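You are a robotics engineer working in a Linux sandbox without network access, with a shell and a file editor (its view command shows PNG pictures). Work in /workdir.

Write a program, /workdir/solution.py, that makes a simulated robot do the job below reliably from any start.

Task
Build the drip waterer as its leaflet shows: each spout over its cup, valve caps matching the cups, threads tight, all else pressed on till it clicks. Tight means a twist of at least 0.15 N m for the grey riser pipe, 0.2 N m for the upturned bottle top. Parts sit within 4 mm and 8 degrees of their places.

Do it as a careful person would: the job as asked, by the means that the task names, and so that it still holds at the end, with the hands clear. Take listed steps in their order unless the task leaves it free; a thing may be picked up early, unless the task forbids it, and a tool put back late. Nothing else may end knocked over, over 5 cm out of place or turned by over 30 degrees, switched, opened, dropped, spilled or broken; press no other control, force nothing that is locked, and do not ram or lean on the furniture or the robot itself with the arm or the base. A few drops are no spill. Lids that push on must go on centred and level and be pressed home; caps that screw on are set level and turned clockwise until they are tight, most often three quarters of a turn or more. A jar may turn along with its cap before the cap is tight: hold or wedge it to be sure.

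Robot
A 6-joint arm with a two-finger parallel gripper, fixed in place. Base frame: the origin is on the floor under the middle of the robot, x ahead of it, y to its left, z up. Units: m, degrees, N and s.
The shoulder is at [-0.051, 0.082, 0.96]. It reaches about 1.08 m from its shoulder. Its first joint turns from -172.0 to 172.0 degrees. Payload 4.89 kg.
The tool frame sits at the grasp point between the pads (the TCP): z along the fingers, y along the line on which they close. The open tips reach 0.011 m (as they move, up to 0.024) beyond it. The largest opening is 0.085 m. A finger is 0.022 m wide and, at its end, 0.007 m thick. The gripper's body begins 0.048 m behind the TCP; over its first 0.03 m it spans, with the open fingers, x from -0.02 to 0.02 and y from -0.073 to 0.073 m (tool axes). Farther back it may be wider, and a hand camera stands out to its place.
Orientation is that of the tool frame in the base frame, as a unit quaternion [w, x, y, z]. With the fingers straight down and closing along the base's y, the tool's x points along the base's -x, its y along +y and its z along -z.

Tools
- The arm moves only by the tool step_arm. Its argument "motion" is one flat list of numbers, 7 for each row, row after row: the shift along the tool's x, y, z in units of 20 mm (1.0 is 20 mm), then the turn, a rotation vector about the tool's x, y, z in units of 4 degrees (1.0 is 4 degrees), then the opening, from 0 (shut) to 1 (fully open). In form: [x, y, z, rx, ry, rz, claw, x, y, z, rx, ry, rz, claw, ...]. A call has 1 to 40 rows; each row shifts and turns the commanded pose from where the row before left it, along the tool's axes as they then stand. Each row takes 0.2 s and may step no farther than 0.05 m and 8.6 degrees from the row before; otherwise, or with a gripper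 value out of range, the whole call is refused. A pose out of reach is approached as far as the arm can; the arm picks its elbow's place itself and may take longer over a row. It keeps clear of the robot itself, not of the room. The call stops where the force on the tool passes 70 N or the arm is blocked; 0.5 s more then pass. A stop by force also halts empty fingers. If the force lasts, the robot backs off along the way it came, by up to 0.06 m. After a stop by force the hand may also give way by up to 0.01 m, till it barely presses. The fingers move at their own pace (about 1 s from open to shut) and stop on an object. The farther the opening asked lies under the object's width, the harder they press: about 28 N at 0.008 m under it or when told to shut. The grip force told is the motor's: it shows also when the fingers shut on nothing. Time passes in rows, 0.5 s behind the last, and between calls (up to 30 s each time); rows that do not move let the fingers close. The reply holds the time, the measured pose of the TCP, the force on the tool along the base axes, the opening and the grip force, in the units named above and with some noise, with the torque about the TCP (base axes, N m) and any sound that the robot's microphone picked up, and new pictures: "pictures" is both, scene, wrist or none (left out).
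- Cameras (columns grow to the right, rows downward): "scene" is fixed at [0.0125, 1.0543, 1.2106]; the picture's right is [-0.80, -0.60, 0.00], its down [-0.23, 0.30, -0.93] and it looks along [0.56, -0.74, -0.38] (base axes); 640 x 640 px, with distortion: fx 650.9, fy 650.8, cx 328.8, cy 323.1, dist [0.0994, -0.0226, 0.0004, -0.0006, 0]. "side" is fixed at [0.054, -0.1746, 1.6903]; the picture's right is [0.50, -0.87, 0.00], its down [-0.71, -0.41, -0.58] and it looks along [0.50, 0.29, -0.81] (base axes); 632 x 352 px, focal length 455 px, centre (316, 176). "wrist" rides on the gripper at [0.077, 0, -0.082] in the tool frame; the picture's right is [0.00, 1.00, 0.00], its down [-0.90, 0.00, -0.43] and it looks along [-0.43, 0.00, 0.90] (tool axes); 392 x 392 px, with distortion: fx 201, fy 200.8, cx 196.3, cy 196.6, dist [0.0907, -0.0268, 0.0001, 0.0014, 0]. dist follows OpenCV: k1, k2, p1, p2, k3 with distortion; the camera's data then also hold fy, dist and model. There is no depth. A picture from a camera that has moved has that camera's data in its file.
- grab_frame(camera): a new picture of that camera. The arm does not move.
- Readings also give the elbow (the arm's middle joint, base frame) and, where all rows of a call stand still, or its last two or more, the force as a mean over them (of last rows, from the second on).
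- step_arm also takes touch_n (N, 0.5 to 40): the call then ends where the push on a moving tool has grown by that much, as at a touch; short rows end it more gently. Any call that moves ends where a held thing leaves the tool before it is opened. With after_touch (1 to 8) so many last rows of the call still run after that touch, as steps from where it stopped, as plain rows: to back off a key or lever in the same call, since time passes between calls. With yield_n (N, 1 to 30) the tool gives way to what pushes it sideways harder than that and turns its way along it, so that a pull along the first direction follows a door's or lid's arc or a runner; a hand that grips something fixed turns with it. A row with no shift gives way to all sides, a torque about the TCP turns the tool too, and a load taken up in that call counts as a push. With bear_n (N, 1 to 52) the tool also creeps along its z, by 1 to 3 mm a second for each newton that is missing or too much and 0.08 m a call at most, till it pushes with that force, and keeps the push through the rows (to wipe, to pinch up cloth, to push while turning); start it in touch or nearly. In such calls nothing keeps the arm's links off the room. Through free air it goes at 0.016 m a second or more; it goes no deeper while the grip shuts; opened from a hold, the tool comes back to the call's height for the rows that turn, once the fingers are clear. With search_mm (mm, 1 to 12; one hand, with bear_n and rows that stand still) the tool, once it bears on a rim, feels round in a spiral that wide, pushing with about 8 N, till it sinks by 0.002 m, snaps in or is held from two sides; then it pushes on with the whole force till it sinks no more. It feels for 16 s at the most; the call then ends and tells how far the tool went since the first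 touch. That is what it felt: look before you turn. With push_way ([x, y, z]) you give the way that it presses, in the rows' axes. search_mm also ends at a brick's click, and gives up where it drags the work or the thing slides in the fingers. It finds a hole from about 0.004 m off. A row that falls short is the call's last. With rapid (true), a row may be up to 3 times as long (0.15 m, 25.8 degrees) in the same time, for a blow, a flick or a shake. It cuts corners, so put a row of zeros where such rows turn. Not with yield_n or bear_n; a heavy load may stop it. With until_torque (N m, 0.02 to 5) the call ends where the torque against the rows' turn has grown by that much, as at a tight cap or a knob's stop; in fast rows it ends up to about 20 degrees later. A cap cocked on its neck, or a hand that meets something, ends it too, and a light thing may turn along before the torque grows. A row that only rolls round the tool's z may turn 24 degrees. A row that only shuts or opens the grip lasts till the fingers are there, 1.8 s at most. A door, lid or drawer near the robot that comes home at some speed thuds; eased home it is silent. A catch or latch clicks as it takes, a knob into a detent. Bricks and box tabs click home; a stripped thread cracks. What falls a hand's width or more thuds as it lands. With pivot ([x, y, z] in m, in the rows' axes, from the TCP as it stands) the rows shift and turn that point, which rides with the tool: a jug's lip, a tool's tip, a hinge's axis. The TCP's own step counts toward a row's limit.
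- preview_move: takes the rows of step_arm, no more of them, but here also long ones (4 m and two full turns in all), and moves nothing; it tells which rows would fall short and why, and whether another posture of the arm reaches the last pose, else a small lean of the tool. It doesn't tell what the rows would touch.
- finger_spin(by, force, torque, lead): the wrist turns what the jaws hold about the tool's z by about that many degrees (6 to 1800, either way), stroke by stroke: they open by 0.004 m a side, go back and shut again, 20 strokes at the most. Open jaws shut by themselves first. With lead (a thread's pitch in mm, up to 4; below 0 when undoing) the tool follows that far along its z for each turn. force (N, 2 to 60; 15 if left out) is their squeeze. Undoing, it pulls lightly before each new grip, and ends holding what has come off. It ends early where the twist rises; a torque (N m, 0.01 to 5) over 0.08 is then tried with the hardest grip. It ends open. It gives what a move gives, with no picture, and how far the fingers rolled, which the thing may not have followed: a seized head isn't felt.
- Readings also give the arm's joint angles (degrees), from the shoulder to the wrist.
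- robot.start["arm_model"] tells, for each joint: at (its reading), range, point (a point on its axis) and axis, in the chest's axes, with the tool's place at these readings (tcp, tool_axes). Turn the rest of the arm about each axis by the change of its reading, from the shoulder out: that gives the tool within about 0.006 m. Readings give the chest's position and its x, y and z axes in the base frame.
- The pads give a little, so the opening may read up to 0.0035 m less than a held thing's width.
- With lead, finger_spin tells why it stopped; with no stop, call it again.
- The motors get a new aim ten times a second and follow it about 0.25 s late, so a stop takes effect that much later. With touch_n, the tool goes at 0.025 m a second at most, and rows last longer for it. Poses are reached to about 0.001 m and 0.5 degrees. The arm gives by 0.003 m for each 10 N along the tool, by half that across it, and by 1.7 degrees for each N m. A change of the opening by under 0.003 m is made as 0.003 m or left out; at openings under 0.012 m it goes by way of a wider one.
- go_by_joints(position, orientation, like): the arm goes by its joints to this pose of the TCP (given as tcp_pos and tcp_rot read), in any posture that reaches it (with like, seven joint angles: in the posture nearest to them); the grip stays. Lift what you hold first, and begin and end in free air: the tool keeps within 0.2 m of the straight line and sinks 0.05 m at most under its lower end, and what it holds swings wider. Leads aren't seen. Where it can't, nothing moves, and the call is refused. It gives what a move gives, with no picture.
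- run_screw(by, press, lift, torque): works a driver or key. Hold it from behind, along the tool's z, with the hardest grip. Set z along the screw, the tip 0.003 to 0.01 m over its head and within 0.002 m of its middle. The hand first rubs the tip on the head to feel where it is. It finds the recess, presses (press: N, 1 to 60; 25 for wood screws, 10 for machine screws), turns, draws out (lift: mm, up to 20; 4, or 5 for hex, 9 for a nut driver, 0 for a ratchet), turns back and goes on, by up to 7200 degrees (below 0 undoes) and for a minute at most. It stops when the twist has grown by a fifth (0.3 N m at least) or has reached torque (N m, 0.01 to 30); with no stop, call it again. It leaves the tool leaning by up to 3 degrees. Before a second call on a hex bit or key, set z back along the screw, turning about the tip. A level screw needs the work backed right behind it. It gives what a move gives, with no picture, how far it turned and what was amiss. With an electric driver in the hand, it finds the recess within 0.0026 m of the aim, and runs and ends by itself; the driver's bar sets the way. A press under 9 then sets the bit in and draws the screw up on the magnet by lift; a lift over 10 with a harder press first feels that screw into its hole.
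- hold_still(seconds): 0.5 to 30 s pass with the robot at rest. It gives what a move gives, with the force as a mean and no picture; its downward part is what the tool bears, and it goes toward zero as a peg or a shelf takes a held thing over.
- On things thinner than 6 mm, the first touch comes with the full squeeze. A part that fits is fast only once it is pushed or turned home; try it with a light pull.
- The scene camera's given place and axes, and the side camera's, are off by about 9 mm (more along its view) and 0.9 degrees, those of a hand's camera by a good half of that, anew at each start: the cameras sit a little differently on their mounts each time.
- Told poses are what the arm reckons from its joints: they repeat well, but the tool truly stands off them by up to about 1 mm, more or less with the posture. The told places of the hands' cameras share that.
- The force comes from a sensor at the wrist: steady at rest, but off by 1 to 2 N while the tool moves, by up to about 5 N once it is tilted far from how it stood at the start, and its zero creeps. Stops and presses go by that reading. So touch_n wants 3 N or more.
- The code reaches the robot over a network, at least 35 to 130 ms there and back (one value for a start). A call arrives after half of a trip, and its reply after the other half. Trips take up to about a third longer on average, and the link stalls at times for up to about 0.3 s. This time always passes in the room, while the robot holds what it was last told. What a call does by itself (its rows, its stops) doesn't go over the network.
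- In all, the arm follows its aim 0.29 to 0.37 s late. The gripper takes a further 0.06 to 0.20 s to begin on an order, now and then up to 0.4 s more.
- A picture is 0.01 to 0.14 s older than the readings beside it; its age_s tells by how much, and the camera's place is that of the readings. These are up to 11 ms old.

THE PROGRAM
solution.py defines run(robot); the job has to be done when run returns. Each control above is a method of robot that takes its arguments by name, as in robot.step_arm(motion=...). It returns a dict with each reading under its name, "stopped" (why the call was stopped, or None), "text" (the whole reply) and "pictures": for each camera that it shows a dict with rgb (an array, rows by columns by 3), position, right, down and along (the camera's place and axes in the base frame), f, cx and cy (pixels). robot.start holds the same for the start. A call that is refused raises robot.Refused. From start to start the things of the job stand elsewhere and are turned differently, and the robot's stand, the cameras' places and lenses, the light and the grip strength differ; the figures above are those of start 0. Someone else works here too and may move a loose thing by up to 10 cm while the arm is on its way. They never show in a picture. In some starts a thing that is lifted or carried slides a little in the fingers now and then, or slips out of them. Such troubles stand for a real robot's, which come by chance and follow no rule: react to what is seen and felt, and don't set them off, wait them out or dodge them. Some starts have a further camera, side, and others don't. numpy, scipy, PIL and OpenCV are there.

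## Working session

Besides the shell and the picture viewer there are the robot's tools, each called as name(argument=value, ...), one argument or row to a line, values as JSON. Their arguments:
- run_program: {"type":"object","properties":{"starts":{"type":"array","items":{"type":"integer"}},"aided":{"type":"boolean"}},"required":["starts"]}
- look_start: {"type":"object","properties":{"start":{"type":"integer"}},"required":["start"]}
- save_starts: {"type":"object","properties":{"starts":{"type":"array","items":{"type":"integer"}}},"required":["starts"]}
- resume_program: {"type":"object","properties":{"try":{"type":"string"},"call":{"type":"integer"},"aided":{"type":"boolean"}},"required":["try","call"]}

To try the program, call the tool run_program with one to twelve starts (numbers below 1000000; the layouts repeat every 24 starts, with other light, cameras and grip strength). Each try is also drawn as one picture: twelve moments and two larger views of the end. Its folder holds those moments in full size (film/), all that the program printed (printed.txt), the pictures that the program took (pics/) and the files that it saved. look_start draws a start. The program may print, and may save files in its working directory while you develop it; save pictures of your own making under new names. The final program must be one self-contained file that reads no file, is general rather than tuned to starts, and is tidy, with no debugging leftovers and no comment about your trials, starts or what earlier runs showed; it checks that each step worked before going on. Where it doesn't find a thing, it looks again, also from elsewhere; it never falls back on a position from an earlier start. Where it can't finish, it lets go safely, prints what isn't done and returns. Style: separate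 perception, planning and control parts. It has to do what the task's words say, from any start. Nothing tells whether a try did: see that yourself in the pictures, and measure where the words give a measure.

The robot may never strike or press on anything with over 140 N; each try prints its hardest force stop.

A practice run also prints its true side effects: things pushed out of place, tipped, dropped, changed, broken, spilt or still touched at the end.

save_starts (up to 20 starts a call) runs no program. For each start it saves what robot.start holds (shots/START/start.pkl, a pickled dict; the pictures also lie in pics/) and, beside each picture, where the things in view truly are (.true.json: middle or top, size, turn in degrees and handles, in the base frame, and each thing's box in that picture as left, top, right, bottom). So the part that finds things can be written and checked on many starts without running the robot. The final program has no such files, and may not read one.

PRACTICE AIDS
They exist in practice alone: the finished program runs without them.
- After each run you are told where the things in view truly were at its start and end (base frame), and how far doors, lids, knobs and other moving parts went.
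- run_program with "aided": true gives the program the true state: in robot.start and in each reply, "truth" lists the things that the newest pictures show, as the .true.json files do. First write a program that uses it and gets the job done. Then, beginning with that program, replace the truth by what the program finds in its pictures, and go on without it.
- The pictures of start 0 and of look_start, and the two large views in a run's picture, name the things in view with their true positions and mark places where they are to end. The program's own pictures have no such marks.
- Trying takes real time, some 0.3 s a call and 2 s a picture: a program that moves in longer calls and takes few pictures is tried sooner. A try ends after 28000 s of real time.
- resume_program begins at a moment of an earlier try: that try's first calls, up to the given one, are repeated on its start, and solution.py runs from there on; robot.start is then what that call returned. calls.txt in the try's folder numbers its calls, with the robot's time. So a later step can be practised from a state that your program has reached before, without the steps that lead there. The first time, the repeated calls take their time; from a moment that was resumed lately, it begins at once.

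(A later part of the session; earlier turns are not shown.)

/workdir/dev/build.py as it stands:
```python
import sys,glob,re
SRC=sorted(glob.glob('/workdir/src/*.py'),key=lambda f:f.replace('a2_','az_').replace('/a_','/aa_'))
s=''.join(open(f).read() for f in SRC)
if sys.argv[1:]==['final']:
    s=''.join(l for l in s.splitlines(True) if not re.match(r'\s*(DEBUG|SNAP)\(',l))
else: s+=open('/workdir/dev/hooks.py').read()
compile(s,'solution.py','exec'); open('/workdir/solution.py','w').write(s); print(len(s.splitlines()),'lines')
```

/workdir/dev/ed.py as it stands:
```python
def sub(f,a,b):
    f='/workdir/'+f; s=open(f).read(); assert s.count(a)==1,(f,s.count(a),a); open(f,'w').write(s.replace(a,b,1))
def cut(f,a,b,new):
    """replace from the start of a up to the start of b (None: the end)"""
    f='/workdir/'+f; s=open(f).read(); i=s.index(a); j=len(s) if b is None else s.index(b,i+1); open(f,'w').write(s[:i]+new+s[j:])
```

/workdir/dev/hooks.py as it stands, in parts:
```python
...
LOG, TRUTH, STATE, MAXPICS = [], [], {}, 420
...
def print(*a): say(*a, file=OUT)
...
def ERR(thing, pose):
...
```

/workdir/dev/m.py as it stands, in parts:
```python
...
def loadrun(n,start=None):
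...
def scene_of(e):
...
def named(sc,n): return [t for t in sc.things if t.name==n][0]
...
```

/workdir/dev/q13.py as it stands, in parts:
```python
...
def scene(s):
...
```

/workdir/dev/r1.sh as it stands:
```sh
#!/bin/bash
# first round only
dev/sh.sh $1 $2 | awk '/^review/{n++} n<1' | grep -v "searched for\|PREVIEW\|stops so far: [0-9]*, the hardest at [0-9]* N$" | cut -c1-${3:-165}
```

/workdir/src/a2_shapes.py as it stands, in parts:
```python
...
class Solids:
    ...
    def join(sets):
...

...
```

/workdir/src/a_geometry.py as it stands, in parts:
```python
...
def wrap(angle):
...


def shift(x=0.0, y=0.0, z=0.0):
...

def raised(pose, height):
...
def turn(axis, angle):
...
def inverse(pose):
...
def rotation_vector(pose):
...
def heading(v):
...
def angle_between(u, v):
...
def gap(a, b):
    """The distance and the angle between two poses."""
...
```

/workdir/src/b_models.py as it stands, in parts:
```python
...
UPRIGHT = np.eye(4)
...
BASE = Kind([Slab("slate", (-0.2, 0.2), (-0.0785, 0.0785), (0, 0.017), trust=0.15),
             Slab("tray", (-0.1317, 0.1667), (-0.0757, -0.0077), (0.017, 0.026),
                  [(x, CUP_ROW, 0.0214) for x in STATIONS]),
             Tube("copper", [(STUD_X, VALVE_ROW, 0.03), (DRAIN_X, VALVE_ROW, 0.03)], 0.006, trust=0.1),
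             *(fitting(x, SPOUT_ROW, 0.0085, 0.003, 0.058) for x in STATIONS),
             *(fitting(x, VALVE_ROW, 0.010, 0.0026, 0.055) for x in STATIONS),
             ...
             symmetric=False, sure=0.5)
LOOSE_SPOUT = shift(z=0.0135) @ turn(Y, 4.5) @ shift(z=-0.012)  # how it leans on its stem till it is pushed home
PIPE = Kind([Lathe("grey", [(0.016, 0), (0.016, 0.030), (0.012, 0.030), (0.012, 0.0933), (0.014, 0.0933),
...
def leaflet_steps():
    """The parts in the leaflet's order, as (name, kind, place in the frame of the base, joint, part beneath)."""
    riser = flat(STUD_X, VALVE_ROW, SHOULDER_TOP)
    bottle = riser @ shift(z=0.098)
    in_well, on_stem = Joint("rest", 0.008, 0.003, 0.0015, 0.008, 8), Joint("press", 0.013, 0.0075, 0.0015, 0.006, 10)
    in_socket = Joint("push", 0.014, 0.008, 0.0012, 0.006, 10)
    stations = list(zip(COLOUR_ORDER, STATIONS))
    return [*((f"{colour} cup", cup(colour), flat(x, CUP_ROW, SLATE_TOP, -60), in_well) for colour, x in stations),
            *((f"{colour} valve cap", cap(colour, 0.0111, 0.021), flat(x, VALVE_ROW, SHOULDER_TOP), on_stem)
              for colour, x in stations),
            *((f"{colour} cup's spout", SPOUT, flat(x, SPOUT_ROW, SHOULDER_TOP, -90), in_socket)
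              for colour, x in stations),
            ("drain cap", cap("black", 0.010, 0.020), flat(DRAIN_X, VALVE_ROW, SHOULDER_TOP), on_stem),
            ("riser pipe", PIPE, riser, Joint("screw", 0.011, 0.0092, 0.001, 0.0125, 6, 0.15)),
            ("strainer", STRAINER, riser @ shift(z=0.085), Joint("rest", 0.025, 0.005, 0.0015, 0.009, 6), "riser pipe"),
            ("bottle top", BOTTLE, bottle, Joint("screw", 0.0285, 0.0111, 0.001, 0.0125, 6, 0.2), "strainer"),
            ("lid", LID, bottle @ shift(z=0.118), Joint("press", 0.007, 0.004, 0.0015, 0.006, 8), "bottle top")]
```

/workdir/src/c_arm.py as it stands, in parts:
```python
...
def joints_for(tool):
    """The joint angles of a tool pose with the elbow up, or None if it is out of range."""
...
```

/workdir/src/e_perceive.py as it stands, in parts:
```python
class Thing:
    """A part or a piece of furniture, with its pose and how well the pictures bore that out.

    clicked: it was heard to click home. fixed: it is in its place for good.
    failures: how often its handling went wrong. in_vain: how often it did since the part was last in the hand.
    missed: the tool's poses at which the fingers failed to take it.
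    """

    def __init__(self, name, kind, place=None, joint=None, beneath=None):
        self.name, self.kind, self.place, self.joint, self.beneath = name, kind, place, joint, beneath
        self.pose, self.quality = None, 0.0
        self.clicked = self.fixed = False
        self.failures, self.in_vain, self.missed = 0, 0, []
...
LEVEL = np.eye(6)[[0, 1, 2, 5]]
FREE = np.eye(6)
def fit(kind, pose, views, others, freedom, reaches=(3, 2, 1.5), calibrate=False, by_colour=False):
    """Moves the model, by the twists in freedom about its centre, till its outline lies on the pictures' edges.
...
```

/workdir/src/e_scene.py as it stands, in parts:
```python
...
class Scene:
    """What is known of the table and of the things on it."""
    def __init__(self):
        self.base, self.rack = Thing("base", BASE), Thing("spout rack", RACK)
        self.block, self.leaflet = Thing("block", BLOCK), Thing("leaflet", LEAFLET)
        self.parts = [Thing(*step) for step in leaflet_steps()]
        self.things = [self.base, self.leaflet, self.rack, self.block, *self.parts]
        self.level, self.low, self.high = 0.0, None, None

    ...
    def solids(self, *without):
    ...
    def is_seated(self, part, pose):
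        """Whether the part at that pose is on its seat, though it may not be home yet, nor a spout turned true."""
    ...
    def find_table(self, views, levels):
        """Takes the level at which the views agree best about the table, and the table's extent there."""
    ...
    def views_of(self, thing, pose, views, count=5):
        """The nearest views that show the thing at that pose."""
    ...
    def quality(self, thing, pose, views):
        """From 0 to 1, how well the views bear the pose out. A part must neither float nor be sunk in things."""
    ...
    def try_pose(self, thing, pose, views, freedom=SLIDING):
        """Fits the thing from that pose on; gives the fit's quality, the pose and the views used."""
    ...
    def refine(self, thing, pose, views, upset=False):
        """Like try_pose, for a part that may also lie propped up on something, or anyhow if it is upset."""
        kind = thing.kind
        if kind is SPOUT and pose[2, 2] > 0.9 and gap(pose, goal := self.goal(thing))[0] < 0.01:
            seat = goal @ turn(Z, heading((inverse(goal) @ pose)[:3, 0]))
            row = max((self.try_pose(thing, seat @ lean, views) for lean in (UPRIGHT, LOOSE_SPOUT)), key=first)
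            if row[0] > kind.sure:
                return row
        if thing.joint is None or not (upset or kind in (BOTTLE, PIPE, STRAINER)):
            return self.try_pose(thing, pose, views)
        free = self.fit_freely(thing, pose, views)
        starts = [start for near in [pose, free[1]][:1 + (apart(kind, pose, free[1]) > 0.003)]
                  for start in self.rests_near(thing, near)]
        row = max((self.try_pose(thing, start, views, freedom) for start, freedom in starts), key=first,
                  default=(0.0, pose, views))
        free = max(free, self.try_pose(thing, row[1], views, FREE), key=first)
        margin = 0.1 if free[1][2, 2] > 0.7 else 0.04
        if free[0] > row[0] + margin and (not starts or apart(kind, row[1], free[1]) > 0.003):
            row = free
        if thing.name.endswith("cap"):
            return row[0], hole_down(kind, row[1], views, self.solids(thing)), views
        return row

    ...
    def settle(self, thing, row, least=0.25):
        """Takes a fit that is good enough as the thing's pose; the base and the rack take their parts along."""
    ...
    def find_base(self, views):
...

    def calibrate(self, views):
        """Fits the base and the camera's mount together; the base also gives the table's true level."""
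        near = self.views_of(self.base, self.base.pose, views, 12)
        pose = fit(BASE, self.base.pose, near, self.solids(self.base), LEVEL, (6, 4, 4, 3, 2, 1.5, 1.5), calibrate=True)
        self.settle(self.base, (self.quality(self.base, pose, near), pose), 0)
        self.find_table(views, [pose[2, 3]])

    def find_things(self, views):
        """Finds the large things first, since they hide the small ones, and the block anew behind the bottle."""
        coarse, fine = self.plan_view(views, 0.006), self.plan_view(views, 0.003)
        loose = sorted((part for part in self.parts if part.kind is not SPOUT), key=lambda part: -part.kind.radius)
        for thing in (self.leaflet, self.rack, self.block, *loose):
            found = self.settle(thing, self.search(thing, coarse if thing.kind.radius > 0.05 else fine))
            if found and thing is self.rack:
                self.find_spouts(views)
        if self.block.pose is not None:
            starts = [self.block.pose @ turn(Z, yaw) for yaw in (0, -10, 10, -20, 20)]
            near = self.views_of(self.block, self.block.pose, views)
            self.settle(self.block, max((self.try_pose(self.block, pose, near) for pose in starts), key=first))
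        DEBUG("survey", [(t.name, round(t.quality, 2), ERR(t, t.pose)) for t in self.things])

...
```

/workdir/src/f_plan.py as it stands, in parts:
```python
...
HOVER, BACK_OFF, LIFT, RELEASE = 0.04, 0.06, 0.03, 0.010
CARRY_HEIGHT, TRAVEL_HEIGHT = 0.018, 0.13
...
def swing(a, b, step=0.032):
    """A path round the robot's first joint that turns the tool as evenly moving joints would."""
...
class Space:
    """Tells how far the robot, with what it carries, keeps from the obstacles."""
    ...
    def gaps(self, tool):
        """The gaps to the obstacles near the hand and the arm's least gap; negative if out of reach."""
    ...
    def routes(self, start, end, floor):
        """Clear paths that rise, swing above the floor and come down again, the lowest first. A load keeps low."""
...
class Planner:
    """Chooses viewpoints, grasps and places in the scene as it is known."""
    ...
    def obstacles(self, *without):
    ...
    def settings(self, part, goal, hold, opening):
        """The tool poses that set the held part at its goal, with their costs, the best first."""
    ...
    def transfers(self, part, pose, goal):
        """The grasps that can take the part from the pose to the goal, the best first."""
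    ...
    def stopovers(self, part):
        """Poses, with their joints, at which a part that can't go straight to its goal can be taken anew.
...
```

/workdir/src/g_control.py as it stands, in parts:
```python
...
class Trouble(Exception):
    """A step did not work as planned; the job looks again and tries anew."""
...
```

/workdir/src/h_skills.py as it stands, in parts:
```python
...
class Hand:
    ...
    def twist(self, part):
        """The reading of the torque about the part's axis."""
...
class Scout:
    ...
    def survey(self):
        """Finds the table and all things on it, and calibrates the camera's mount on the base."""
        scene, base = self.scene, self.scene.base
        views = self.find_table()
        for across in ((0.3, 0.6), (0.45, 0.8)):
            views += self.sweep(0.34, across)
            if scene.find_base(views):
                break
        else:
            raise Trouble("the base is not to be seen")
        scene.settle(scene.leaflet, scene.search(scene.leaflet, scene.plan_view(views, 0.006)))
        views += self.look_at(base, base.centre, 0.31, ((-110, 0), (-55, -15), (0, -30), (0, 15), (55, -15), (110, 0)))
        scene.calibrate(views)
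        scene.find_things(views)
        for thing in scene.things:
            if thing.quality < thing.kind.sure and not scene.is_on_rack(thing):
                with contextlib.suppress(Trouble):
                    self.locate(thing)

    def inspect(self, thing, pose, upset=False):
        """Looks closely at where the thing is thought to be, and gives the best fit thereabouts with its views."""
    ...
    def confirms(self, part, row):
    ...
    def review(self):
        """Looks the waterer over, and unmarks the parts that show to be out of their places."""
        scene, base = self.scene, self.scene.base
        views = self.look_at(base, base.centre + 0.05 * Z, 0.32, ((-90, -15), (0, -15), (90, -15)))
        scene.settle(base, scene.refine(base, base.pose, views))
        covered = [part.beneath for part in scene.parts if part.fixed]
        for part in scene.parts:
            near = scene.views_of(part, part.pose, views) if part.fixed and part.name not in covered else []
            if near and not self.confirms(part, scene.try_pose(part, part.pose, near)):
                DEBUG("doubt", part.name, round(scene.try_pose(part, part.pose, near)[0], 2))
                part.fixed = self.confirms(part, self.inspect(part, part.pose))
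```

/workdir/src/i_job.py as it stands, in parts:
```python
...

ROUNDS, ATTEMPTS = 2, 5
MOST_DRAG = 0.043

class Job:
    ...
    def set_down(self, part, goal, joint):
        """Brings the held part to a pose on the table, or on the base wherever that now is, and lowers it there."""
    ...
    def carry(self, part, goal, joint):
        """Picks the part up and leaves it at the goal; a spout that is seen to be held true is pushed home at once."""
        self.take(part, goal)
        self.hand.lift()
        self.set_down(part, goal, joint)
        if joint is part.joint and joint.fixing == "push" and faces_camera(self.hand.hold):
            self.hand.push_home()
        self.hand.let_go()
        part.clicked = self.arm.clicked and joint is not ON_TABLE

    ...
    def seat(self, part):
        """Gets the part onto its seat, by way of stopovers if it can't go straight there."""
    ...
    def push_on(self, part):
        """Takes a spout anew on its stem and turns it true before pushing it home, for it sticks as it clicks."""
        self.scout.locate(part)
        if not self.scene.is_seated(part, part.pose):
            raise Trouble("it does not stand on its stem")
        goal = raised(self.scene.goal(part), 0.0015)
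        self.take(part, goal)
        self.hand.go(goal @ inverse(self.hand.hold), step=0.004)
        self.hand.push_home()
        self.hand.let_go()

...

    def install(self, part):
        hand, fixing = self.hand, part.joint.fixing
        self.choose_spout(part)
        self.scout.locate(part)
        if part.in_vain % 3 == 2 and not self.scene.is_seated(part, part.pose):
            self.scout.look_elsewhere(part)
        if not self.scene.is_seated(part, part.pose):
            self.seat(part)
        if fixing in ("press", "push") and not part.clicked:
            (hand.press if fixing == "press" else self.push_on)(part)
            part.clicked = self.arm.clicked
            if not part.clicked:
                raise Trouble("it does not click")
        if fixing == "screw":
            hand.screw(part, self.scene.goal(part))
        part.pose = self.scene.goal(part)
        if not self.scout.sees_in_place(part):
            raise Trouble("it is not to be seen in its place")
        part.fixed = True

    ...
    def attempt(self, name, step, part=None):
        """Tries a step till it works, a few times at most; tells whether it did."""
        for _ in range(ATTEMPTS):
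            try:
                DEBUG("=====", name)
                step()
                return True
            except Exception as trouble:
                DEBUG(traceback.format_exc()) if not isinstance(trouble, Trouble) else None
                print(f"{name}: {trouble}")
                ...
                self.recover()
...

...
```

```bash
cd /workdir && cat > dev/t18.py <<'E'
exec(open('/workdir/dev/m.py').read())
exec(open('/workdir/dev/hooks.py').read().split('def true_centre')[1].join(['def true_centre','']).split('class Spy')[0])
def vec(c): return (c[:3,3]*1000).round(1),rotation_vector(c).round(2)
def prep(a):
    r,s=map(int,a.split(':'))
    cam,L=loadrun(r,s); n=[i for i,e in enumerate(L) if e['poses'][4] is not None][0]; m=[i for i,e in enumerate(L) if e['poses'][0] is not None][0]
    return cam,L[:n+1],n,m
if __name__=='__main__':
  for a in sys.argv[1:]:
    cam,L,n,m=prep(a); TRUTH=[t for e in L[:n] for t in e['truth']]; base=Scene().base
    print(a,n,m,'after find_base',vec(L[m]['correction']),ERR(base,L[m]['poses'][0]),'| final',vec(L[n]['correction']),ERR(base,L[n]['poses'][0]),flush=True)
E
python dev/t18.py 30:129 29:129 30:108 30:121 30:122 30:125 30:127 30:130 30:133 30:137 30:141 30:140 30:143
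```

```text
30:129 20 14 after find_base (array([ 2.1,  6.1, -0.1]), array([ 0.23, -0.15,  0.12])) ERR [13.3  5.9 -5.9] tilt 0/0 yaw -0.4 | final (array([ 1. ,  9.2, -8.9]), array([0.77, 0.06, 0.24])) ERR [7.9 6.9 2.7] tilt 0/0 yaw -0.4
29:129 20 14 after find_base (array([-1.2,  2.9, -1.6]), array([ 0.23, -0.14,  0.11])) ERR [ 9.8  2.5 -6. ] tilt 0/0 yaw -0.4 | final (array([ -3.5,  -0.9, -12.2]), array([ 0.25, -0.23,  0.06])) ERR [ 1.3 -0.4  1.2] tilt 0/0 yaw -0.3
30:108 19 13 after find_base (array([-1.6,  3.5, -1.1]), array([0.46, 0.46, 0.65])) ERR [-0.7 -0.8 -0.3] tilt 0/0 yaw -0.5 | final (array([-1.7,  3.2, -0.9]), array([0.27, 0.55, 0.68])) ERR [ 0.4 -0.2 -0.6] tilt 0/0 yaw -0.5
30:121 20 14 after find_base (array([ 4.4, -1.3, -2.5]), array([0.3 , 0.25, 0.16])) ERR [ 2.1 -0.1 -0.4] tilt 0/0 yaw -0.1 | final (array([ 4.3, -1.1, -2.6]), array([0.4 , 0.23, 0.13])) ERR [ 1.5 -0.2 -0.5] tilt 0/0 yaw -0.0
30:122 20 14 after find_base (array([4.3, 4.7, 0.5]), array([-0.02,  0.44,  0.34])) ERR [-0.3  0.   1.1] tilt 0/0 yaw 0.3 | final (array([3.5, 5.1, 2. ]), array([0.12, 0.46, 0.34])) ERR [-0.2 -0.6 -0.2] tilt 0/0 yaw 0.3
30:125 20 14 after find_base (array([-6. ,  4.3, -1.8]), array([0.32, 0.39, 0.26])) ERR [-0.  -0.3  0. ] tilt 0/0 yaw -0.2 | final (array([-6. ,  4.1, -1.9]), array([0.25, 0.39, 0.26])) ERR [ 0.3 -0.2  0.1] tilt 0/0 yaw -0.2
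30:127 20 14 after find_base (array([-0.8, -3.4, -3.2]), array([-0.43,  0.36, -0.52])) ERR [ 1.  -0.2 -0.5] tilt 0/0 yaw 0.0 | final (array([-0.8, -3.2, -3.4]), array([-0.31,  0.34, -0.55])) ERR [ 0.2 -0.3 -0.5] tilt 0/0 yaw 0.0
30:130 20 14 after find_base (array([-1.3,  3.7, -3.2]), array([-0.01,  0.08, -0.58])) ERR [ 1.8  0.4 -0.5] tilt 0/0 yaw 0.0 | final (array([-1.2,  3.8, -3. ]), array([ 0.03,  0.08, -0.57])) ERR [ 1.7  0.4 -0.6] tilt 0/0 yaw 0.0
30:133 20 14 after find_base (array([ 4.8, -3.7, -5.7]), array([0.32, 0.28, 0.07])) ERR [-0.9  0.1  0.4] tilt 0/0 yaw 0.1 | final (array([ 4.7, -3.7, -5.7]), array([0.37, 0.31, 0.07])) ERR [-1.2  0.2  0.1] tilt 0/0 yaw 0.1
30:137 20 14 after find_base (array([ 4.4, -2.5, -1.2]), array([0.19, 0.08, 0.54])) ERR [ 0.  -1.5 -0.3] tilt 0/0 yaw -0.3 | final (array([ 4.3, -2.5, -1.2]), array([0.22, 0.17, 0.59])) ERR [-0.1 -1.  -0.6] tilt 0/0 yaw -0.4
30:141 20 14 after find_base (array([12. ,  2.5, -7.9]), array([ 0.02, -0.3 ,  0.29])) ERR [-1.6  4.3 11.1] tilt 0/0 yaw -0.0 | final (array([ 7.1, -1.7,  3.2]), array([ 0.19, -0.14,  0.33])) ERR [-1.2  0.6 -1. ] tilt 0/0 yaw -0.0
30:140 18 12 after find_base (array([ 8.4,  6.4, -1.6]), array([-0.05, -0.14, -0.09])) ERR [-2.4  3.3  7.3] tilt 0/0 yaw 0.4 | final (array([4. , 4.3, 6. ]), array([-0.06,  0.03, -0.02])) ERR [-0.5  0.5 -0.2] tilt 0/0 yaw 0.4
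30:143 19 13 after find_base (array([ 1. ,  2.8, -8.7]), array([-0.18,  0.13, -0.11])) ERR [ 0.9 -0.7 -0.1] tilt 0/0 yaw -0.2 | final (array([ 0.7,  2.6, -8.5]), array([-0.3 ,  0.27, -0.12])) ERR [ 1.7  0.2 -0.1] tilt 0/0 yaw -0.1
```

```bash
cd /workdir && cat > dev/t19.py <<'E'
src=open('/workdir/dev/t18.py').read().split("if __name__")[0]; exec(src)
for a in sys.argv[1:]:
    cam,L,n,m=prep(a); TRUTH=[t for e in L[:n] for t in e['truth']]
    V=[e['view'] for e in L[:n]]
    good=L[n]['correction'] if a!='30:129' else twist(np.r_[-0.0035,-0.0009,-0.0122,np.radians([.25,-.23,.06])])
    rng=np.random.default_rng(1); out={}
    for k in range(6):
        sc=Scene(); sc.level,sc.low,sc.high=L[m]['table']; sc.leaflet.pose=L[m]['poses'][1]
        d=rng.normal(0,1,3); d*=0.016/np.linalg.norm(d)
        cam.correction=good@twist(np.r_[d,np.radians(rng.normal(0,0.6,3))]); start=cam.correction
        sc.find_base(V[:m]); c0,p0=cam.correction,sc.base.pose; near=sc.views_of(sc.base,p0,V,12)
        for name,c,R in (('old',c0,(6,4,4,3,2,1.5,1.5)),('wide',c0,(12,10,8,8,6,6,5,5,4,3,2,1.5,1.5)),('wide0',start,(12,10,8,8,6,6,5,5,4,3,2,1.5,1.5)),('mid',c0,(8,6,5,5,5,4,4,3,2,1.5,1.5))):
            cam.correction=c; t0=time.time()
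            p=fit(BASE,p0,near,sc.solids(sc.base),LEVEL,R,calibrate=True)
            out.setdefault(name,[]).append('%.2f/%.1f'%(sc.quality(sc.base,p,near),gap(cam.correction,good)[0]*1000))
    print(a,'%.1fs'%(time.time()-t0))
    for k,v in out.items(): print('   ',k.ljust(6),*v,flush=True)
E
(python dev/t19.py 30:129 30:141 30:140 > /tmp/o1 2>&1 &) ; python dev/t19.py 30:108 30:143 30:133 > /tmp/o2 2>&1; sleep 10; cat /tmp/o1 /tmp/o2
```

```text
30:129 1.2s
    old    0.39/21.0 0.46/12.0 0.71/4.9 0.76/2.4 0.76/2.4 0.45/11.4
    wide   0.76/2.4 0.77/2.4 0.76/2.4 0.76/2.4 0.76/2.4 0.76/2.4
    wide0  0.57/2.9 0.77/2.4 0.76/2.4 0.76/2.4 0.76/2.4 0.76/2.4
    mid    0.41/17.3 0.59/4.9 0.76/2.4 0.76/2.4 0.76/2.4 0.76/2.4
30:141 1.1s
    old    0.77/0.0 0.77/0.0 0.77/0.0 0.77/0.0 0.77/0.0 0.77/0.0
    wide   0.77/0.0 0.77/0.0 0.77/0.0 0.77/0.0 0.77/0.0 0.77/0.0
    wide0  0.77/0.0 0.77/0.0 0.77/0.0 0.77/0.0 0.77/0.0 0.29/36.4
    mid    0.77/0.0 0.77/0.0 0.77/0.0 0.77/0.0 0.77/0.0 0.77/0.0
30:140 1.1s
    old    0.81/0.0 0.81/0.0 0.80/0.0 0.80/0.0 0.80/0.0 0.81/0.0
    wide   0.81/0.0 0.81/0.0 0.80/0.0 0.80/0.0 0.80/0.0 0.81/0.0
    wide0  0.81/0.0 0.81/0.0 0.81/0.0 0.81/0.0 0.81/0.0 0.15/26.0
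    mid    0.81/0.0 0.81/0.0 0.80/0.0 0.80/0.0 0.80/0.0 0.81/0.0
30:108 1.1s
    old    0.41/24.0 0.47/8.8 0.45/13.0 0.50/12.5 0.45/12.8 0.42/23.0
    wide   0.76/0.0 0.76/0.0 0.76/0.0 0.76/0.0 0.76/0.0 0.76/0.0
    wide0  0.74/2.2 0.76/0.0 0.76/0.0 0.76/0.0 0.76/0.0 0.76/0.0
    mid    0.44/18.6 0.76/0.0 0.76/0.0 0.76/0.0 0.76/0.0 0.43/17.3
30:143 1.1s
    old    0.78/0.1 0.46/13.7 0.47/11.5 0.47/14.0 0.47/13.9 0.78/0.1
    wide   0.78/0.1 0.78/0.1 0.78/0.1 0.77/0.1 0.77/0.1 0.78/0.1
    wide0  0.78/0.1 0.78/0.1 0.78/0.1 0.77/0.1 0.77/0.1 0.16/4.8
    mid    0.78/0.1 0.61/4.2 0.55/6.3 0.60/4.3 0.77/0.6 0.78/0.1
30:133 1.0s
    old    0.78/0.0 0.78/0.0 0.78/0.0 0.78/0.0 0.78/0.0 0.78/0.0
    wide   0.78/0.0 0.78/0.0 0.78/0.0 0.78/0.0 0.78/0.0 0.78/0.0
    wide0  0.78/0.0 0.78/0.0 0.78/0.0 0.78/0.0 0.78/0.0 0.23/40.4
    mid    0.78/0.0 0.78/0.0 0.78/0.0 0.78/0.0 0.78/0.0 0.78/0.0
```

```bash
cd /workdir && python - <<'E'
exec(open('dev/ed.py').read())
cut('src/e_scene.py','    def calibrate(','    def find_things(','''    def calibrate(self, views):
        """Fits the base and the camera's mount together; the base also gives the table's true level.

        A doubtful fit is done anew from other guesses of the mount. Tells whether the fit is good enough to work by.
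        """
        base, camera, random = self.base, views[0].camera, np.random.default_rng(0)
        near, reaches = self.views_of(base, base.pose, views, 12), (12, 10, 8, 8, 6, 6, 5, 5, 4, 3, 2, 1.5, 1.5)
        best = 0.0, base.pose, camera.correction
        for _ in range(12):
            pose = fit(BASE, best[1], near, self.solids(base), LEVEL, reaches, calibrate=True)
            best = max(best, (self.quality(base, pose, near), pose, camera.correction), key=first)
            if best[0] > 0.7:
                break
            camera.correction = best[2] @ shift(*random.normal(0, 0.006, 3))
        camera.correction = best[2]
        return self.settle(base, best, 0.55) and self.find_table(views, [base.pose[2, 3]])

''')
sub('src/h_skills.py','''        scene.calibrate(views)
''','''        if not scene.calibrate(views):
            raise Trouble("the pictures of the base do not agree")
''')
sub('src/i_job.py','''        self.set_down(part, goal, joint)
        if joint is part.joint and joint.fixing''','''        self.set_down(part, goal, joint)
        if joint is part.joint and part.beneath and "thud" in self.arm.sounds:
            part.beneath.fixed = False
            raise Trouble("something fell from under it")
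        if joint is part.joint and joint.fixing''')
E
grep -n "beneath" src/*.py
```

```text
src/b_models.py:132:    """The parts in the leaflet's order, as (name, kind, place in the frame of the base, joint, part beneath)."""
src/e_perceive.py:11:    def __init__(self, name, kind, place=None, joint=None, beneath=None):
src/e_perceive.py:12:        self.name, self.kind, self.place, self.joint, self.beneath = name, kind, place, joint, beneath
src/h_skills.py:374:        covered = [part.beneath for part in scene.parts if part.fixed]
src/i_job.py:83:        if joint is part.joint and part.beneath and "thud" in self.arm.sounds:
src/i_job.py:84:            part.beneath.fixed = False
src/i_job.py:153:        """Lowers the held part onto a free spot of the table, or else onto whatever is beneath it."""
src/i_job.py:194:                    if not part.fixed and all(other.fixed for other in parts if other.name == part.beneath):
```

```bash
cd /workdir && python - <<'E'
exec(open('dev/ed.py').read())
sub('src/b_models.py','joint, part beneath)."""','joint)."""')
sub('src/b_models.py','0.009, 6), "riser pipe"),','0.009, 6)),')
sub('src/b_models.py','6, 0.2), "strainer"),','6, 0.2)),')
sub('src/b_models.py','0.006, 8), "bottle top")]','0.006, 8))]')
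sub('src/e_perceive.py','''joint=None, beneath=None):
        self.name, self.kind, self.place, self.joint, self.beneath = name, kind, place, joint, beneath
        self.pose, self.quality = None, 0.0
''','''joint=None):
        self.name, self.kind, self.place, self.joint = name, kind, place, joint
        self.pose, self.quality, self.beneath = None, 0.0, None
''')
sub('src/e_perceive.py','''    clicked: it was heard to click home. fixed: it is in its place for good.
''','''    beneath: the part that it goes on. clicked: it was heard to click home. fixed: it is in its place for good.
''')
sub('src/e_scene.py','''        self.things = [self.base,''','''        riser = self.parts[-4:]
        for below, above in zip(riser, riser[1:]):
            above.beneath = below
        self.things = [self.base,''')
sub('src/h_skills.py','part.fixed and part.name not in covered','part.fixed and part not in covered')
sub('src/i_job.py','''            part.beneath.fixed = False
            raise Trouble("something fell from under it")''','''            raise Trouble("something fell from under it")''')
sub('src/i_job.py','''all(other.fixed for other in parts if other.name == part.beneath):''','''(part.beneath is None or part.beneath.fixed):''')
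sub('src/i_job.py','''        if not self.scene.is_seated(part, part.pose):
            self.seat(part)
''','''        if not self.scene.is_seated(part, part.pose):
            if part.beneath and part.failures:
                self.make_sure_of(part.beneath)
            self.seat(part)
''')
sub('src/i_job.py','''    def install(self, part):''','''    def make_sure_of(self, part):
        """Puts a part in anew if a mishap has thrown it out of its place."""
        if not self.scout.confirms(part, self.scout.inspect(part, part.pose)):
            part.fixed = False
            self.install(part)

    def install(self, part):''')
sub('src/i_job.py','''        for _ in range(ATTEMPTS):
            try:''','''        for _ in range(ATTEMPTS):
            if self.arm.reading["time_s"] > MOST_TIME:
                break
            try:''')
sub('src/i_job.py','''ROUNDS, ATTEMPTS = 2, 5
''','''ROUNDS, ATTEMPTS, MOST_TIME = 2, 5, 12000
''')
E
for s in 108 121 122 127 130 133 137 141 140 143; do bash dev/r1.sh 030 $s 140 | grep -v "pushed 40\|check base \[" | head -14; done
```

```text
## 030_start108
strainer    1019s #546 TEXT stopped in row 13: the held thing left the tool; the commanded pose is now the measured one
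strainer  strainer: it slipped out of the fingers
strainer    1037s #556 confirm strainer 0.0 moved [-0.0016  0.0007  0.    ] ERR [87.2 66.6 11.9] tilt 0/83
bottle to   1132s #602 TEXT heard: thud | stopped in row 16: the held thing left the tool; the commanded pose is now the measured one
bottle to bottle top: it slipped out of the fingers
bottle to   1150s #613 confirm bottle top 0.0 moved [ 0.0007 -0.0017  0.    ] 
bottle to   1171s #625 check bottle top None NONE
bottle to bottle top: it is no longer where it was
bottle to   1236s #671 confirm bottle top 0.3 moved [-0.0023  0.0003 -0.0051] 
## 030_start121
yellow cu   201s #128 confirm yellow cup 0.52 moved [0.0008 0.0017 0.    ] ERR [ 2.2  0.7 -0.5] tilt 0/0 yaw 1.3
red cup's   561s #337 TEXT stopped in row 4: the held thing left the tool; the commanded pose is now the measured one
red cup's red cup's spout: it slipped out of the fingers
red cup's   579s #347 confirm red cup's spout 0.12 moved [-0.0036  0.0024  0.009 ] ERR [ 9.6  3.7 56.5] tilt 0/93 yaw -147.1
red cup's   607s #365 confirm red cup's spout 0.58 moved [-0.0001  0.     -0.0001] ERR [ 0.  -1.3  1. ] tilt 92/93 yaw -170.7
red cup's   644s #368 check red cup's spout [0. 0. 0.] ERR [ 0.  -1.3  1. ] tilt 92/93 yaw -170.7
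red cup's red cup's spout: the arm finds no way there
white cup   843s #466 confirm white cup's spout 0.55 moved [ 0.0005 -0.0003 -0.0009] ERR [ 0.  -0.8  0.7] tilt 92/93 yaw -171.2
white cup   854s #469 check white cup's spout [0. 0. 0.] ERR [ 0.  -0.8  0.7] tilt 92/93 yaw -171.2
white cup   894s #490 confirm white cup's spout 0.54 moved [ 0.0021 -0.0021 -0.0014] ERR [-0.2 -2.5 -1.5] tilt 0/4 yaw -7.3
white cup   902s #493 check white cup's spout [0. 0. 0.] ERR [-0.2 -2.5 -1.5] tilt 0/4 yaw -7.3
## 030_start122
red cup's   544s #330 confirm red cup's spout 0.72 moved [ 0.0003 -0.0006  0.    ] ERR [-0.8 -2.4 -0.2] tilt 0/1 yaw -0.8
red cup's   549s #333 check red cup's spout [0. 0. 0.] ERR [-0.8 -2.4 -0.2] tilt 0/1 yaw -0.8
yellow cu   596s #356 confirm yellow cup's spout 0.73 moved [ 0.0001 -0.0003  0.    ] ERR [-1.3 -2.1 -0.2] tilt 0/1 yaw -0.9
yellow cu   601s #359 check yellow cup's spout [0. 0. 0.] ERR [-1.3 -2.1 -0.2] tilt 0/1 yaw -0.9
## 030_start127
white cup   275s #171 confirm white cup 0.54 moved [0.0007 0.001  0.    ] ERR [-0.1  0.7 -0.5] tilt 0/0 yaw 5.9
white cup   279s #174 check white cup [0. 0. 0.] ERR [-0.1  0.7 -0.5] tilt 0/0 yaw 5.9
## 030_start130
blue cup    281s #182 check blue cup None NONE
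blue cup  blue cup: it is no longer where it was
blue cup    293s #192 confirm blue cup 0.0 moved [ 0.0002 -0.0003  0.    ] ERR [ 51.6 -65.6  -0.6] tilt 0/0 yaw -5.1
## 030_start133
red cup     104s #74 check red cup None NONE
red cup   red cup: it is no longer where it was
red cup     117s #84 confirm red cup 0.01 moved [0.0035 0.0011 0.    ] ERR [-24.1 -68.7   0.1] tilt 0/0 yaw -0.7
strainer    1029s #566 check strainer [0. 0. 0.] ERR [-2.5  1.3 -0.4] tilt 0/0
## 030_start137
## 030_start141
red cup   red cup: it is not to be seen in its place
white val   654s #388 check white valve cap [0. 0. 0.] ERR [-1.3  0.5 -2.5] tilt 0/0
red cup's   682s #407 TEXT stopped in row 14: the held thing left the tool; the commanded pose is now the measured one
red cup's red cup's spout: it slipped out of the fingers
red cup's   701s #417 confirm red cup's spout 0.02 moved [ 0.0041 -0.0043  0.0015] ERR [28.4 35.2 60.5] tilt 0/93 yaw -157.6
red cup's   715s #426 confirm red cup's spout 0.59 moved [0.0003 0.0006 0.    ] ERR [-0.3  1.1 -1.8] tilt 92/93 yaw -171.2
red cup's   734s #429 check red cup's spout [ 0.1 -1.5  0. ] ERR [ 0.2  0.3 -1.8] tilt 92/93 yaw -172.0
## 030_start140
yellow cu   237s #141 confirm yellow cup 0.54 moved [0.0008 0.0006 0.    ] ERR [ 1.1  1.2 -0.2] tilt 0/0 yaw -5.3
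yellow cu yellow cup: it is not to be seen in its place
white cup   368s #220 check white cup None NONE
white cup white cup: it is no longer where it was
white cup   384s #230 confirm white cup 0.03 moved [-0.0084 -0.0041  0.    ] ERR [-17.9  58.6  -0.2] tilt 0/0 yaw 27.8
red cup's red cup's spout: the fingers met something
yellow cu yellow cup's spout: the fingers met something
## 030_start143
white cup   350s #210 confirm white cup 0.55 moved [ 0.0019 -0.0005  0.    ] ERR [ 3.2 -0.3 -0.1] tilt 0/0 yaw -1.3
blue cup'   701s #407 TEXT stopped in row 4: the held thing left the tool; the commanded pose is now the measured one
blue cup' blue cup's spout: it slipped out of the fingers
blue cup'   716s #417 confirm blue cup's spout 0.08 moved [-0.0025  0.0033  0.0018] ERR [50.   2.2  1.7] tilt 0/1 yaw 16.2
blue cup'   744s #435 confirm blue cup's spout 0.59 moved [-0.0003  0.0002  0.0008] ERR [-0.7 -0.7 -2. ] tilt 92/93 yaw -171.1
blue cup'   778s #438 check blue cup's spout [0. 0. 0.] ERR [-0.7 -0.7 -2. ] tilt 92/93 yaw -171.1
blue cup' blue cup's spout: the arm finds no way there
white cup   865s #490 confirm white cup's spout 0.57 moved [-0.0001  0.0004  0.0003] ERR [ 0.1 -1.  -2.1] tilt 92/93 yaw -171.4
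white cup   880s #493 check white cup's spout [0. 0. 0.] ERR [ 0.1 -1.  -2.1] tilt 92/93 yaw -171.4
strainer    1222s #646 check strainer [ 1.3 -0.4  0. ] ERR [ 2.2  0.3 -0.6] tilt 0/0
```

```bash
cd /workdir && sed -n '/#365 confirm/,/===== yellow cup.s/p' runs/030_start121/debug.txt | cut -c1-190 | head -16; echo ...;  sed -n '/#466 confirm/,/===== drain/p' runs/030_start121/debug.txt | cut -c1-170; echo; sed -n "/===== red cup's/,/===== yellow cup.s/p" runs/030_start140/debug.txt | cut -c1-190
```

```text
  607s #365 confirm red cup's spout 0.58 moved [-0.0001  0.     -0.0001] ERR [ 0.  -1.3  1. ] tilt 92/93 yaw -170.7
  607s #365 stopover red cup's spout [[0.444, 0.896, -0.035], [0.545, -0.302, 0.728]]
  644s #367 grasp (0.016, 0.005, 0.008, -90, None) 91.59800471897425
  644s #368 checked 0.57 0.59 1.5
  644s #368 check red cup's spout [0. 0. 0.] ERR [ 0.  -1.3  1. ] tilt 92/93 yaw -170.7
red cup's spout: the arm finds no way there
  662s #377 ===== red cup's spout
  680s #386 confirm red cup's spout 0.65 moved [-0.0004  0.0002  0.    ] ERR [ 0.3 -0.7 -0.5] tilt 0/1 yaw -0.6
  686s #388 grasp (0.037, 0.006, 0.008, 12, None) 210
  686s #389 checked 0.5 0.5 0.4
  686s #389 check red cup's spout [0. 0. 0.] ERR [ 0.3 -0.7 -0.5] tilt 0/1 yaw -0.6
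  702s #397 checked 0.63 0.67 0.5
  702s #397 check base [-0.4  0.3  0. ] ERR [ 1.1  0.1 -0.5] tilt 0/0 yaw -0.0
  702s #397 in hand [0.8 0.6 0.5 1.1] 0.61 1.5
  712s #399 lowered [-0.5 -0.5  1.9] [0.3, -0.2, 0.2]
  714s #400 pushed 22 [0.6749 0.3421 0.8204] []
...
  843s #466 confirm white cup's spout 0.55 moved [ 0.0005 -0.0003 -0.0009] ERR [ 0.  -0.8  0.7] tilt 92/93 yaw -171.2
  843s #466 stopover white cup's spout [[0.0, 0.0, 1.0], [0.668, 0.115, 0.764]]
  854s #468 grasp (0.068, 0, 0.008, 55, 0.0045) -88.71324172981721
  854s #469 checked 0.49 0.55 3.0
  854s #469 check white cup's spout [0. 0. 0.] ERR [ 0.  -0.8  0.7] tilt 92/93 yaw -171.2
  870s #477 checked 0.49 0.5 0.5
  870s #477 check base [-0.4 -0.3  0. ] ERR [ 1.  -0.5 -0.5] tilt 0/0 yaw -0.1
  878s #479 lowered [-0.6  0.7  1.4] [-1.1, 1.3, -1.5]
  894s #490 confirm white cup's spout 0.54 moved [ 0.0021 -0.0021 -0.0014] ERR [-0.2 -2.5 -1.5] tilt 0/4 yaw -7.3
  902s #492 grasp (0.037, 0.006, 0.008, 0, None) 180
  902s #493 checked 0.3 0.33 0.7
  902s #493 check white cup's spout [0. 0. 0.] ERR [-0.2 -2.5 -1.5] tilt 0/4 yaw -7.3
  916s #501 checked 0.42 0.45 0.4
  916s #501 check base [-0.3 -0.2  0. ] ERR [ 1.1 -0.4 -0.5] tilt 0/0 yaw -0.0
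  916s #501 in hand [-2.1  1.7 -1.   7.6] 0.61 8.5
  924s #505 lowered [-1.3  0.3 10.2] [-1.8, 1.6, -1.9]
  931s #508 lowered [ 0.6 -0.  14.1] [-0.1, 0.1, -0.3]
  936s #511 lowered [-1.1  0.5 11.1] [-0.4, 0.2, 0.1]
  944s #514 lowered [0.3 0.2 1.1] [-0.1, -0.3, 0.3]
  946s #515 pushed 22 [0.6683 0.1155 0.8179] []
  946s #516 TEXT heard: snap
  950s #516 pushed 40 [0.6689 0.1156 0.8167] ['snap']
  954s #519 checked 0.35 0.4 1.4
  954s #519 check white cup's spout [0. 0. 0.] ERR [ 1.6 -1.  -1.5] tilt 0/0 yaw 1.0
  954s #519 ===== drain cap

  677s #389 ===== red cup's spout
  694s #398 confirm red cup's spout 0.69 moved [ 0.0003 -0.0004  0.    ] ERR [-0.2 -1.  -0.2] tilt 0/1 yaw 0.3
  699s #400 grasp (0.037, 0.006, 0.008, -12, None) 330
  699s #401 checked 0.74 0.81 0.5
  699s #401 check red cup's spout [0. 0. 0.] ERR [-0.2 -1.  -0.2] tilt 0/1 yaw 0.3
  714s #409 checked 0.5 0.56 0.8
  714s #409 check base [ 0.2 -0.7  0. ] ERR [-0.6 -0.5 -0.2] tilt 0/0 yaw 0.5
  723s #411 lowered [0.6 0.4 1.7] [-0.4, -0.5, 2.3]
  741s #422 confirm red cup's spout 0.53 moved [ 0.0003 -0.0005 -0.0001] ERR [-1.7  0.5 -1.1] tilt 5/4 yaw 1.4
  746s #424 grasp (0.037, 0.006, 0.008, 0, None) 0
  746s #425 checked 0.42 0.46 1.8
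  746s #425 check red cup's spout [0. 0. 0.] ERR [-1.7  0.5 -1.1] tilt 5/4 yaw 1.4
red cup's spout: the fingers met something
  752s #428 ===== red cup's spout
  788s #437 confirm red cup's spout 0.6 moved [ 0.0001 -0.001   0.    ] ERR [-0.2 -0.4 -1.1] tilt 5/4 yaw -1.0
  800s #446 confirm red cup's spout 0.6 moved [-0.0002  0.0002  0.    ] ERR [-0.4 -0.2 -1.1] tilt 5/4 yaw -1.1
  805s #448 grasp (0.037, 0.006, 0.008, -12, None) 360
  805s #449 checked 0.59 0.61 1.7
  805s #449 check red cup's spout [0. 0. 0.] ERR [-0.4 -0.2 -1.1] tilt 5/4 yaw -1.1
  815s #455 pushed 22 [0.6698 0.3259 0.8197] []
  815s #456 TEXT heard: snap
  819s #456 pushed 40 [0.6697 0.3255 0.8183] ['snap']
  823s #459 checked 0.62 0.6 0.9
  823s #459 check red cup's spout [0. 0. 0.] ERR [-0.2  0.1 -1.2] tilt 0/0 yaw -0.5
  823s #459 ===== yellow cup's spout
```

```bash
cd /workdir && cat > /tmp/d.py <<'E'
exec(open('/workdir/dev/m.py').read())
for st,call,name in ((121,368,"red cup's spout"),(143,438,"blue cup's spout")):
    cam,L=loadrun(30,st); e=[x for x in L if x['call']==call][0]; sc=scene_of(e); part=named(sc,name); pl=Planner(sc)
    t0=time.time(); pose,joint=next(pl.stopovers(part)); print(pose[:3,2:].T.round(3),time.time()-t0)
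    _,g=next(pl.transfers(part,part.pose,pose)); print(g.key,g.bearing); hold=inverse(g.tool)
    S=list(pl.settings(part,pose,hold,g.width+RELEASE)); print('settings',[s[0] for s in S])
    start=raised(part.pose@g.tool,0.03); end=raised(S[0][1],0.02); sp=Space(pl.obstacles(part),g.width,part,hold)
    print(sp.gaps(start).min(),sp.gaps(end).min(),joints_for(start),joints_for(end))
    t0=time.time(); print(len(list(itertools.islice(sp.routes(start,end,sc.level+CARRY_HEIGHT),2))),time.time()-t0)
    for rise in (0,0.1,0.2):
        a,b=raised(start,rise),raised(end,rise); ac=swing(a,b,0.016); print(rise,None if ac is None else np.round([sp.gaps(t).min() for t in ac],3))
cam,L=loadrun(30,121); i=[k for k,x in enumerate(L) if x['call']==490][0]; e=L[i-2]; sc=scene_of(e); th=named(sc,"white cup's spout"); V=[x['view'] for x in L[i-2:i+1]]
t=min([t for t in e['truth'] if 'spout' in t['name']],key=lambda t:np.linalg.norm(t['centre']-th.centre)); print(t)
def show(row): return '%.2f y%5.1f t%.1f a%.1f'%(row[0],wrap(heading(row[1][:3,0])-t['yaw']+90),angle_between(row[1][:3,2],Z),np.hypot(*(inverse(sc.goal(th))@row[1])[:2,3])*1000)
goal=sc.goal(th); seat=goal@turn(Z,heading((inverse(goal)@th.pose)[:3,0])); print(show((0,seat)))
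for l in (UPRIGHT,LOOSE_SPOUT,shift(z=0.001)@LOOSE_SPOUT):
    r=sc.try_pose(th,seat@l,V); print(show(r),'|',show(sc.try_pose(th,r[1],V,FREE)))
E
python /tmp/d.py
```

```text
[[ 0.444  0.896 -0.035]
 [ 0.545 -0.302  0.728]] 56.570704221725464
(0.016, 0.005, 0.008, -90, None) 91.59800471897425
settings [np.float64(0.9130817863552989)]
0.005252249724138553 0.018599728656717305 [ -25.8731   50.7549   69.9313  122.3846   91.0564 -148.1284] [ -42.7522   31.6881  111.0073  141.7261   92.3693 -106.3538]
0 0.8584539890289307
0 [-0.006 -0.003  0.003  0.001 -0.006 -0.002  0.005  0.016  0.02   0.02   0.024  0.026  0.025  0.024  0.023  0.021  0.02   0.019]
0.1 [0.021 0.02  0.02  0.02  0.023 0.027 0.032 0.04  0.048 0.058 0.064 0.071 0.078 0.087 0.096 0.121 0.12  0.119]
0.2 [0.112 0.12  0.119 0.118 0.205 0.219 0.233 0.246 0.26  0.273 0.287 0.301 0.314 0.328 0.341 0.355 0.367 0.37 ]
[[ 0.43   0.902 -0.035]
 [ 0.546 -0.292  0.728]] 56.529308557510376
(0.037, 0, 0.008, 110, 0.0045) -97.0022289663468
settings [np.float64(1.3449538062603952)]
0.00668058991254341 0.018599728656717416 [-25.1272  36.4162  93.0414 112.4468  84.0258  18.7886] [-49.9285  29.883  117.0906 145.5363  70.7953  63.9581]
0 0.7528226375579834
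0 [ 0.001 -0.003 -0.005 -0.005 -0.004 -0.004  0.002  0.008  0.014  0.014  0.013  0.015  0.021  0.022  0.022  0.021  0.021  0.02   0.02   0.019]
0.1 [0.019 0.018 0.018 0.018 0.019 0.022 0.025 0.029 0.034 0.04  0.046 0.053 0.06  0.068 0.077 0.085 0.094 0.103 0.112 0.119]
0.2 [0.118 0.116 0.115 0.114 0.113 0.294 0.304 0.315 0.325 0.336 0.347 0.357 0.361 0.364 0.366 0.368 0.37  0.372 0.374 0.376]
{'name': 'copper spout', 'centre': [0.697, 0.109, 0.82], 'size': [0.018, 0.075, 0.111], 'yaw': 82.0, 'tilt': 4, 'foot_top_z': [0.762, 0.877]}
0.00 y  7.2 t0.0 a0.0
0.54 y -7.3 t0.0 a2.0 | 0.70 y -0.3 t2.8 a1.0
0.51 y -3.7 t4.5 a2.4 | 0.70 y -0.3 t2.7 a1.2
0.51 y -3.4 t4.5 a2.3 | 0.70 y -0.3 t2.7 a1.1
```

```bash
cd /workdir && python - <<'E'
exec(open('dev/ed.py').read())
sub('src/b_models.py','shift(z=0.0135) @ turn(Y, 4.5)','shift(z=0.014) @ turn(Y, 4.5)')
sub('src/i_job.py','raised(self.scene.goal(part), 0.0015)','raised(self.scene.goal(part), LOOSE_SPOUT[2, 3])')
sub('src/e_scene.py','''            if row[0] > kind.sure:
                return row
''','''            free = self.try_pose(thing, row[1], views, FREE)
            row = free if free[0] > row[0] + 0.06 else row
            if row[0] > kind.sure:
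                return row
''')
E
python dev/build.py && python -c "import solution"; rm -rf /tmp/src_bak5; cp -r src /tmp/src_bak5
```

```text
2419 lines
```

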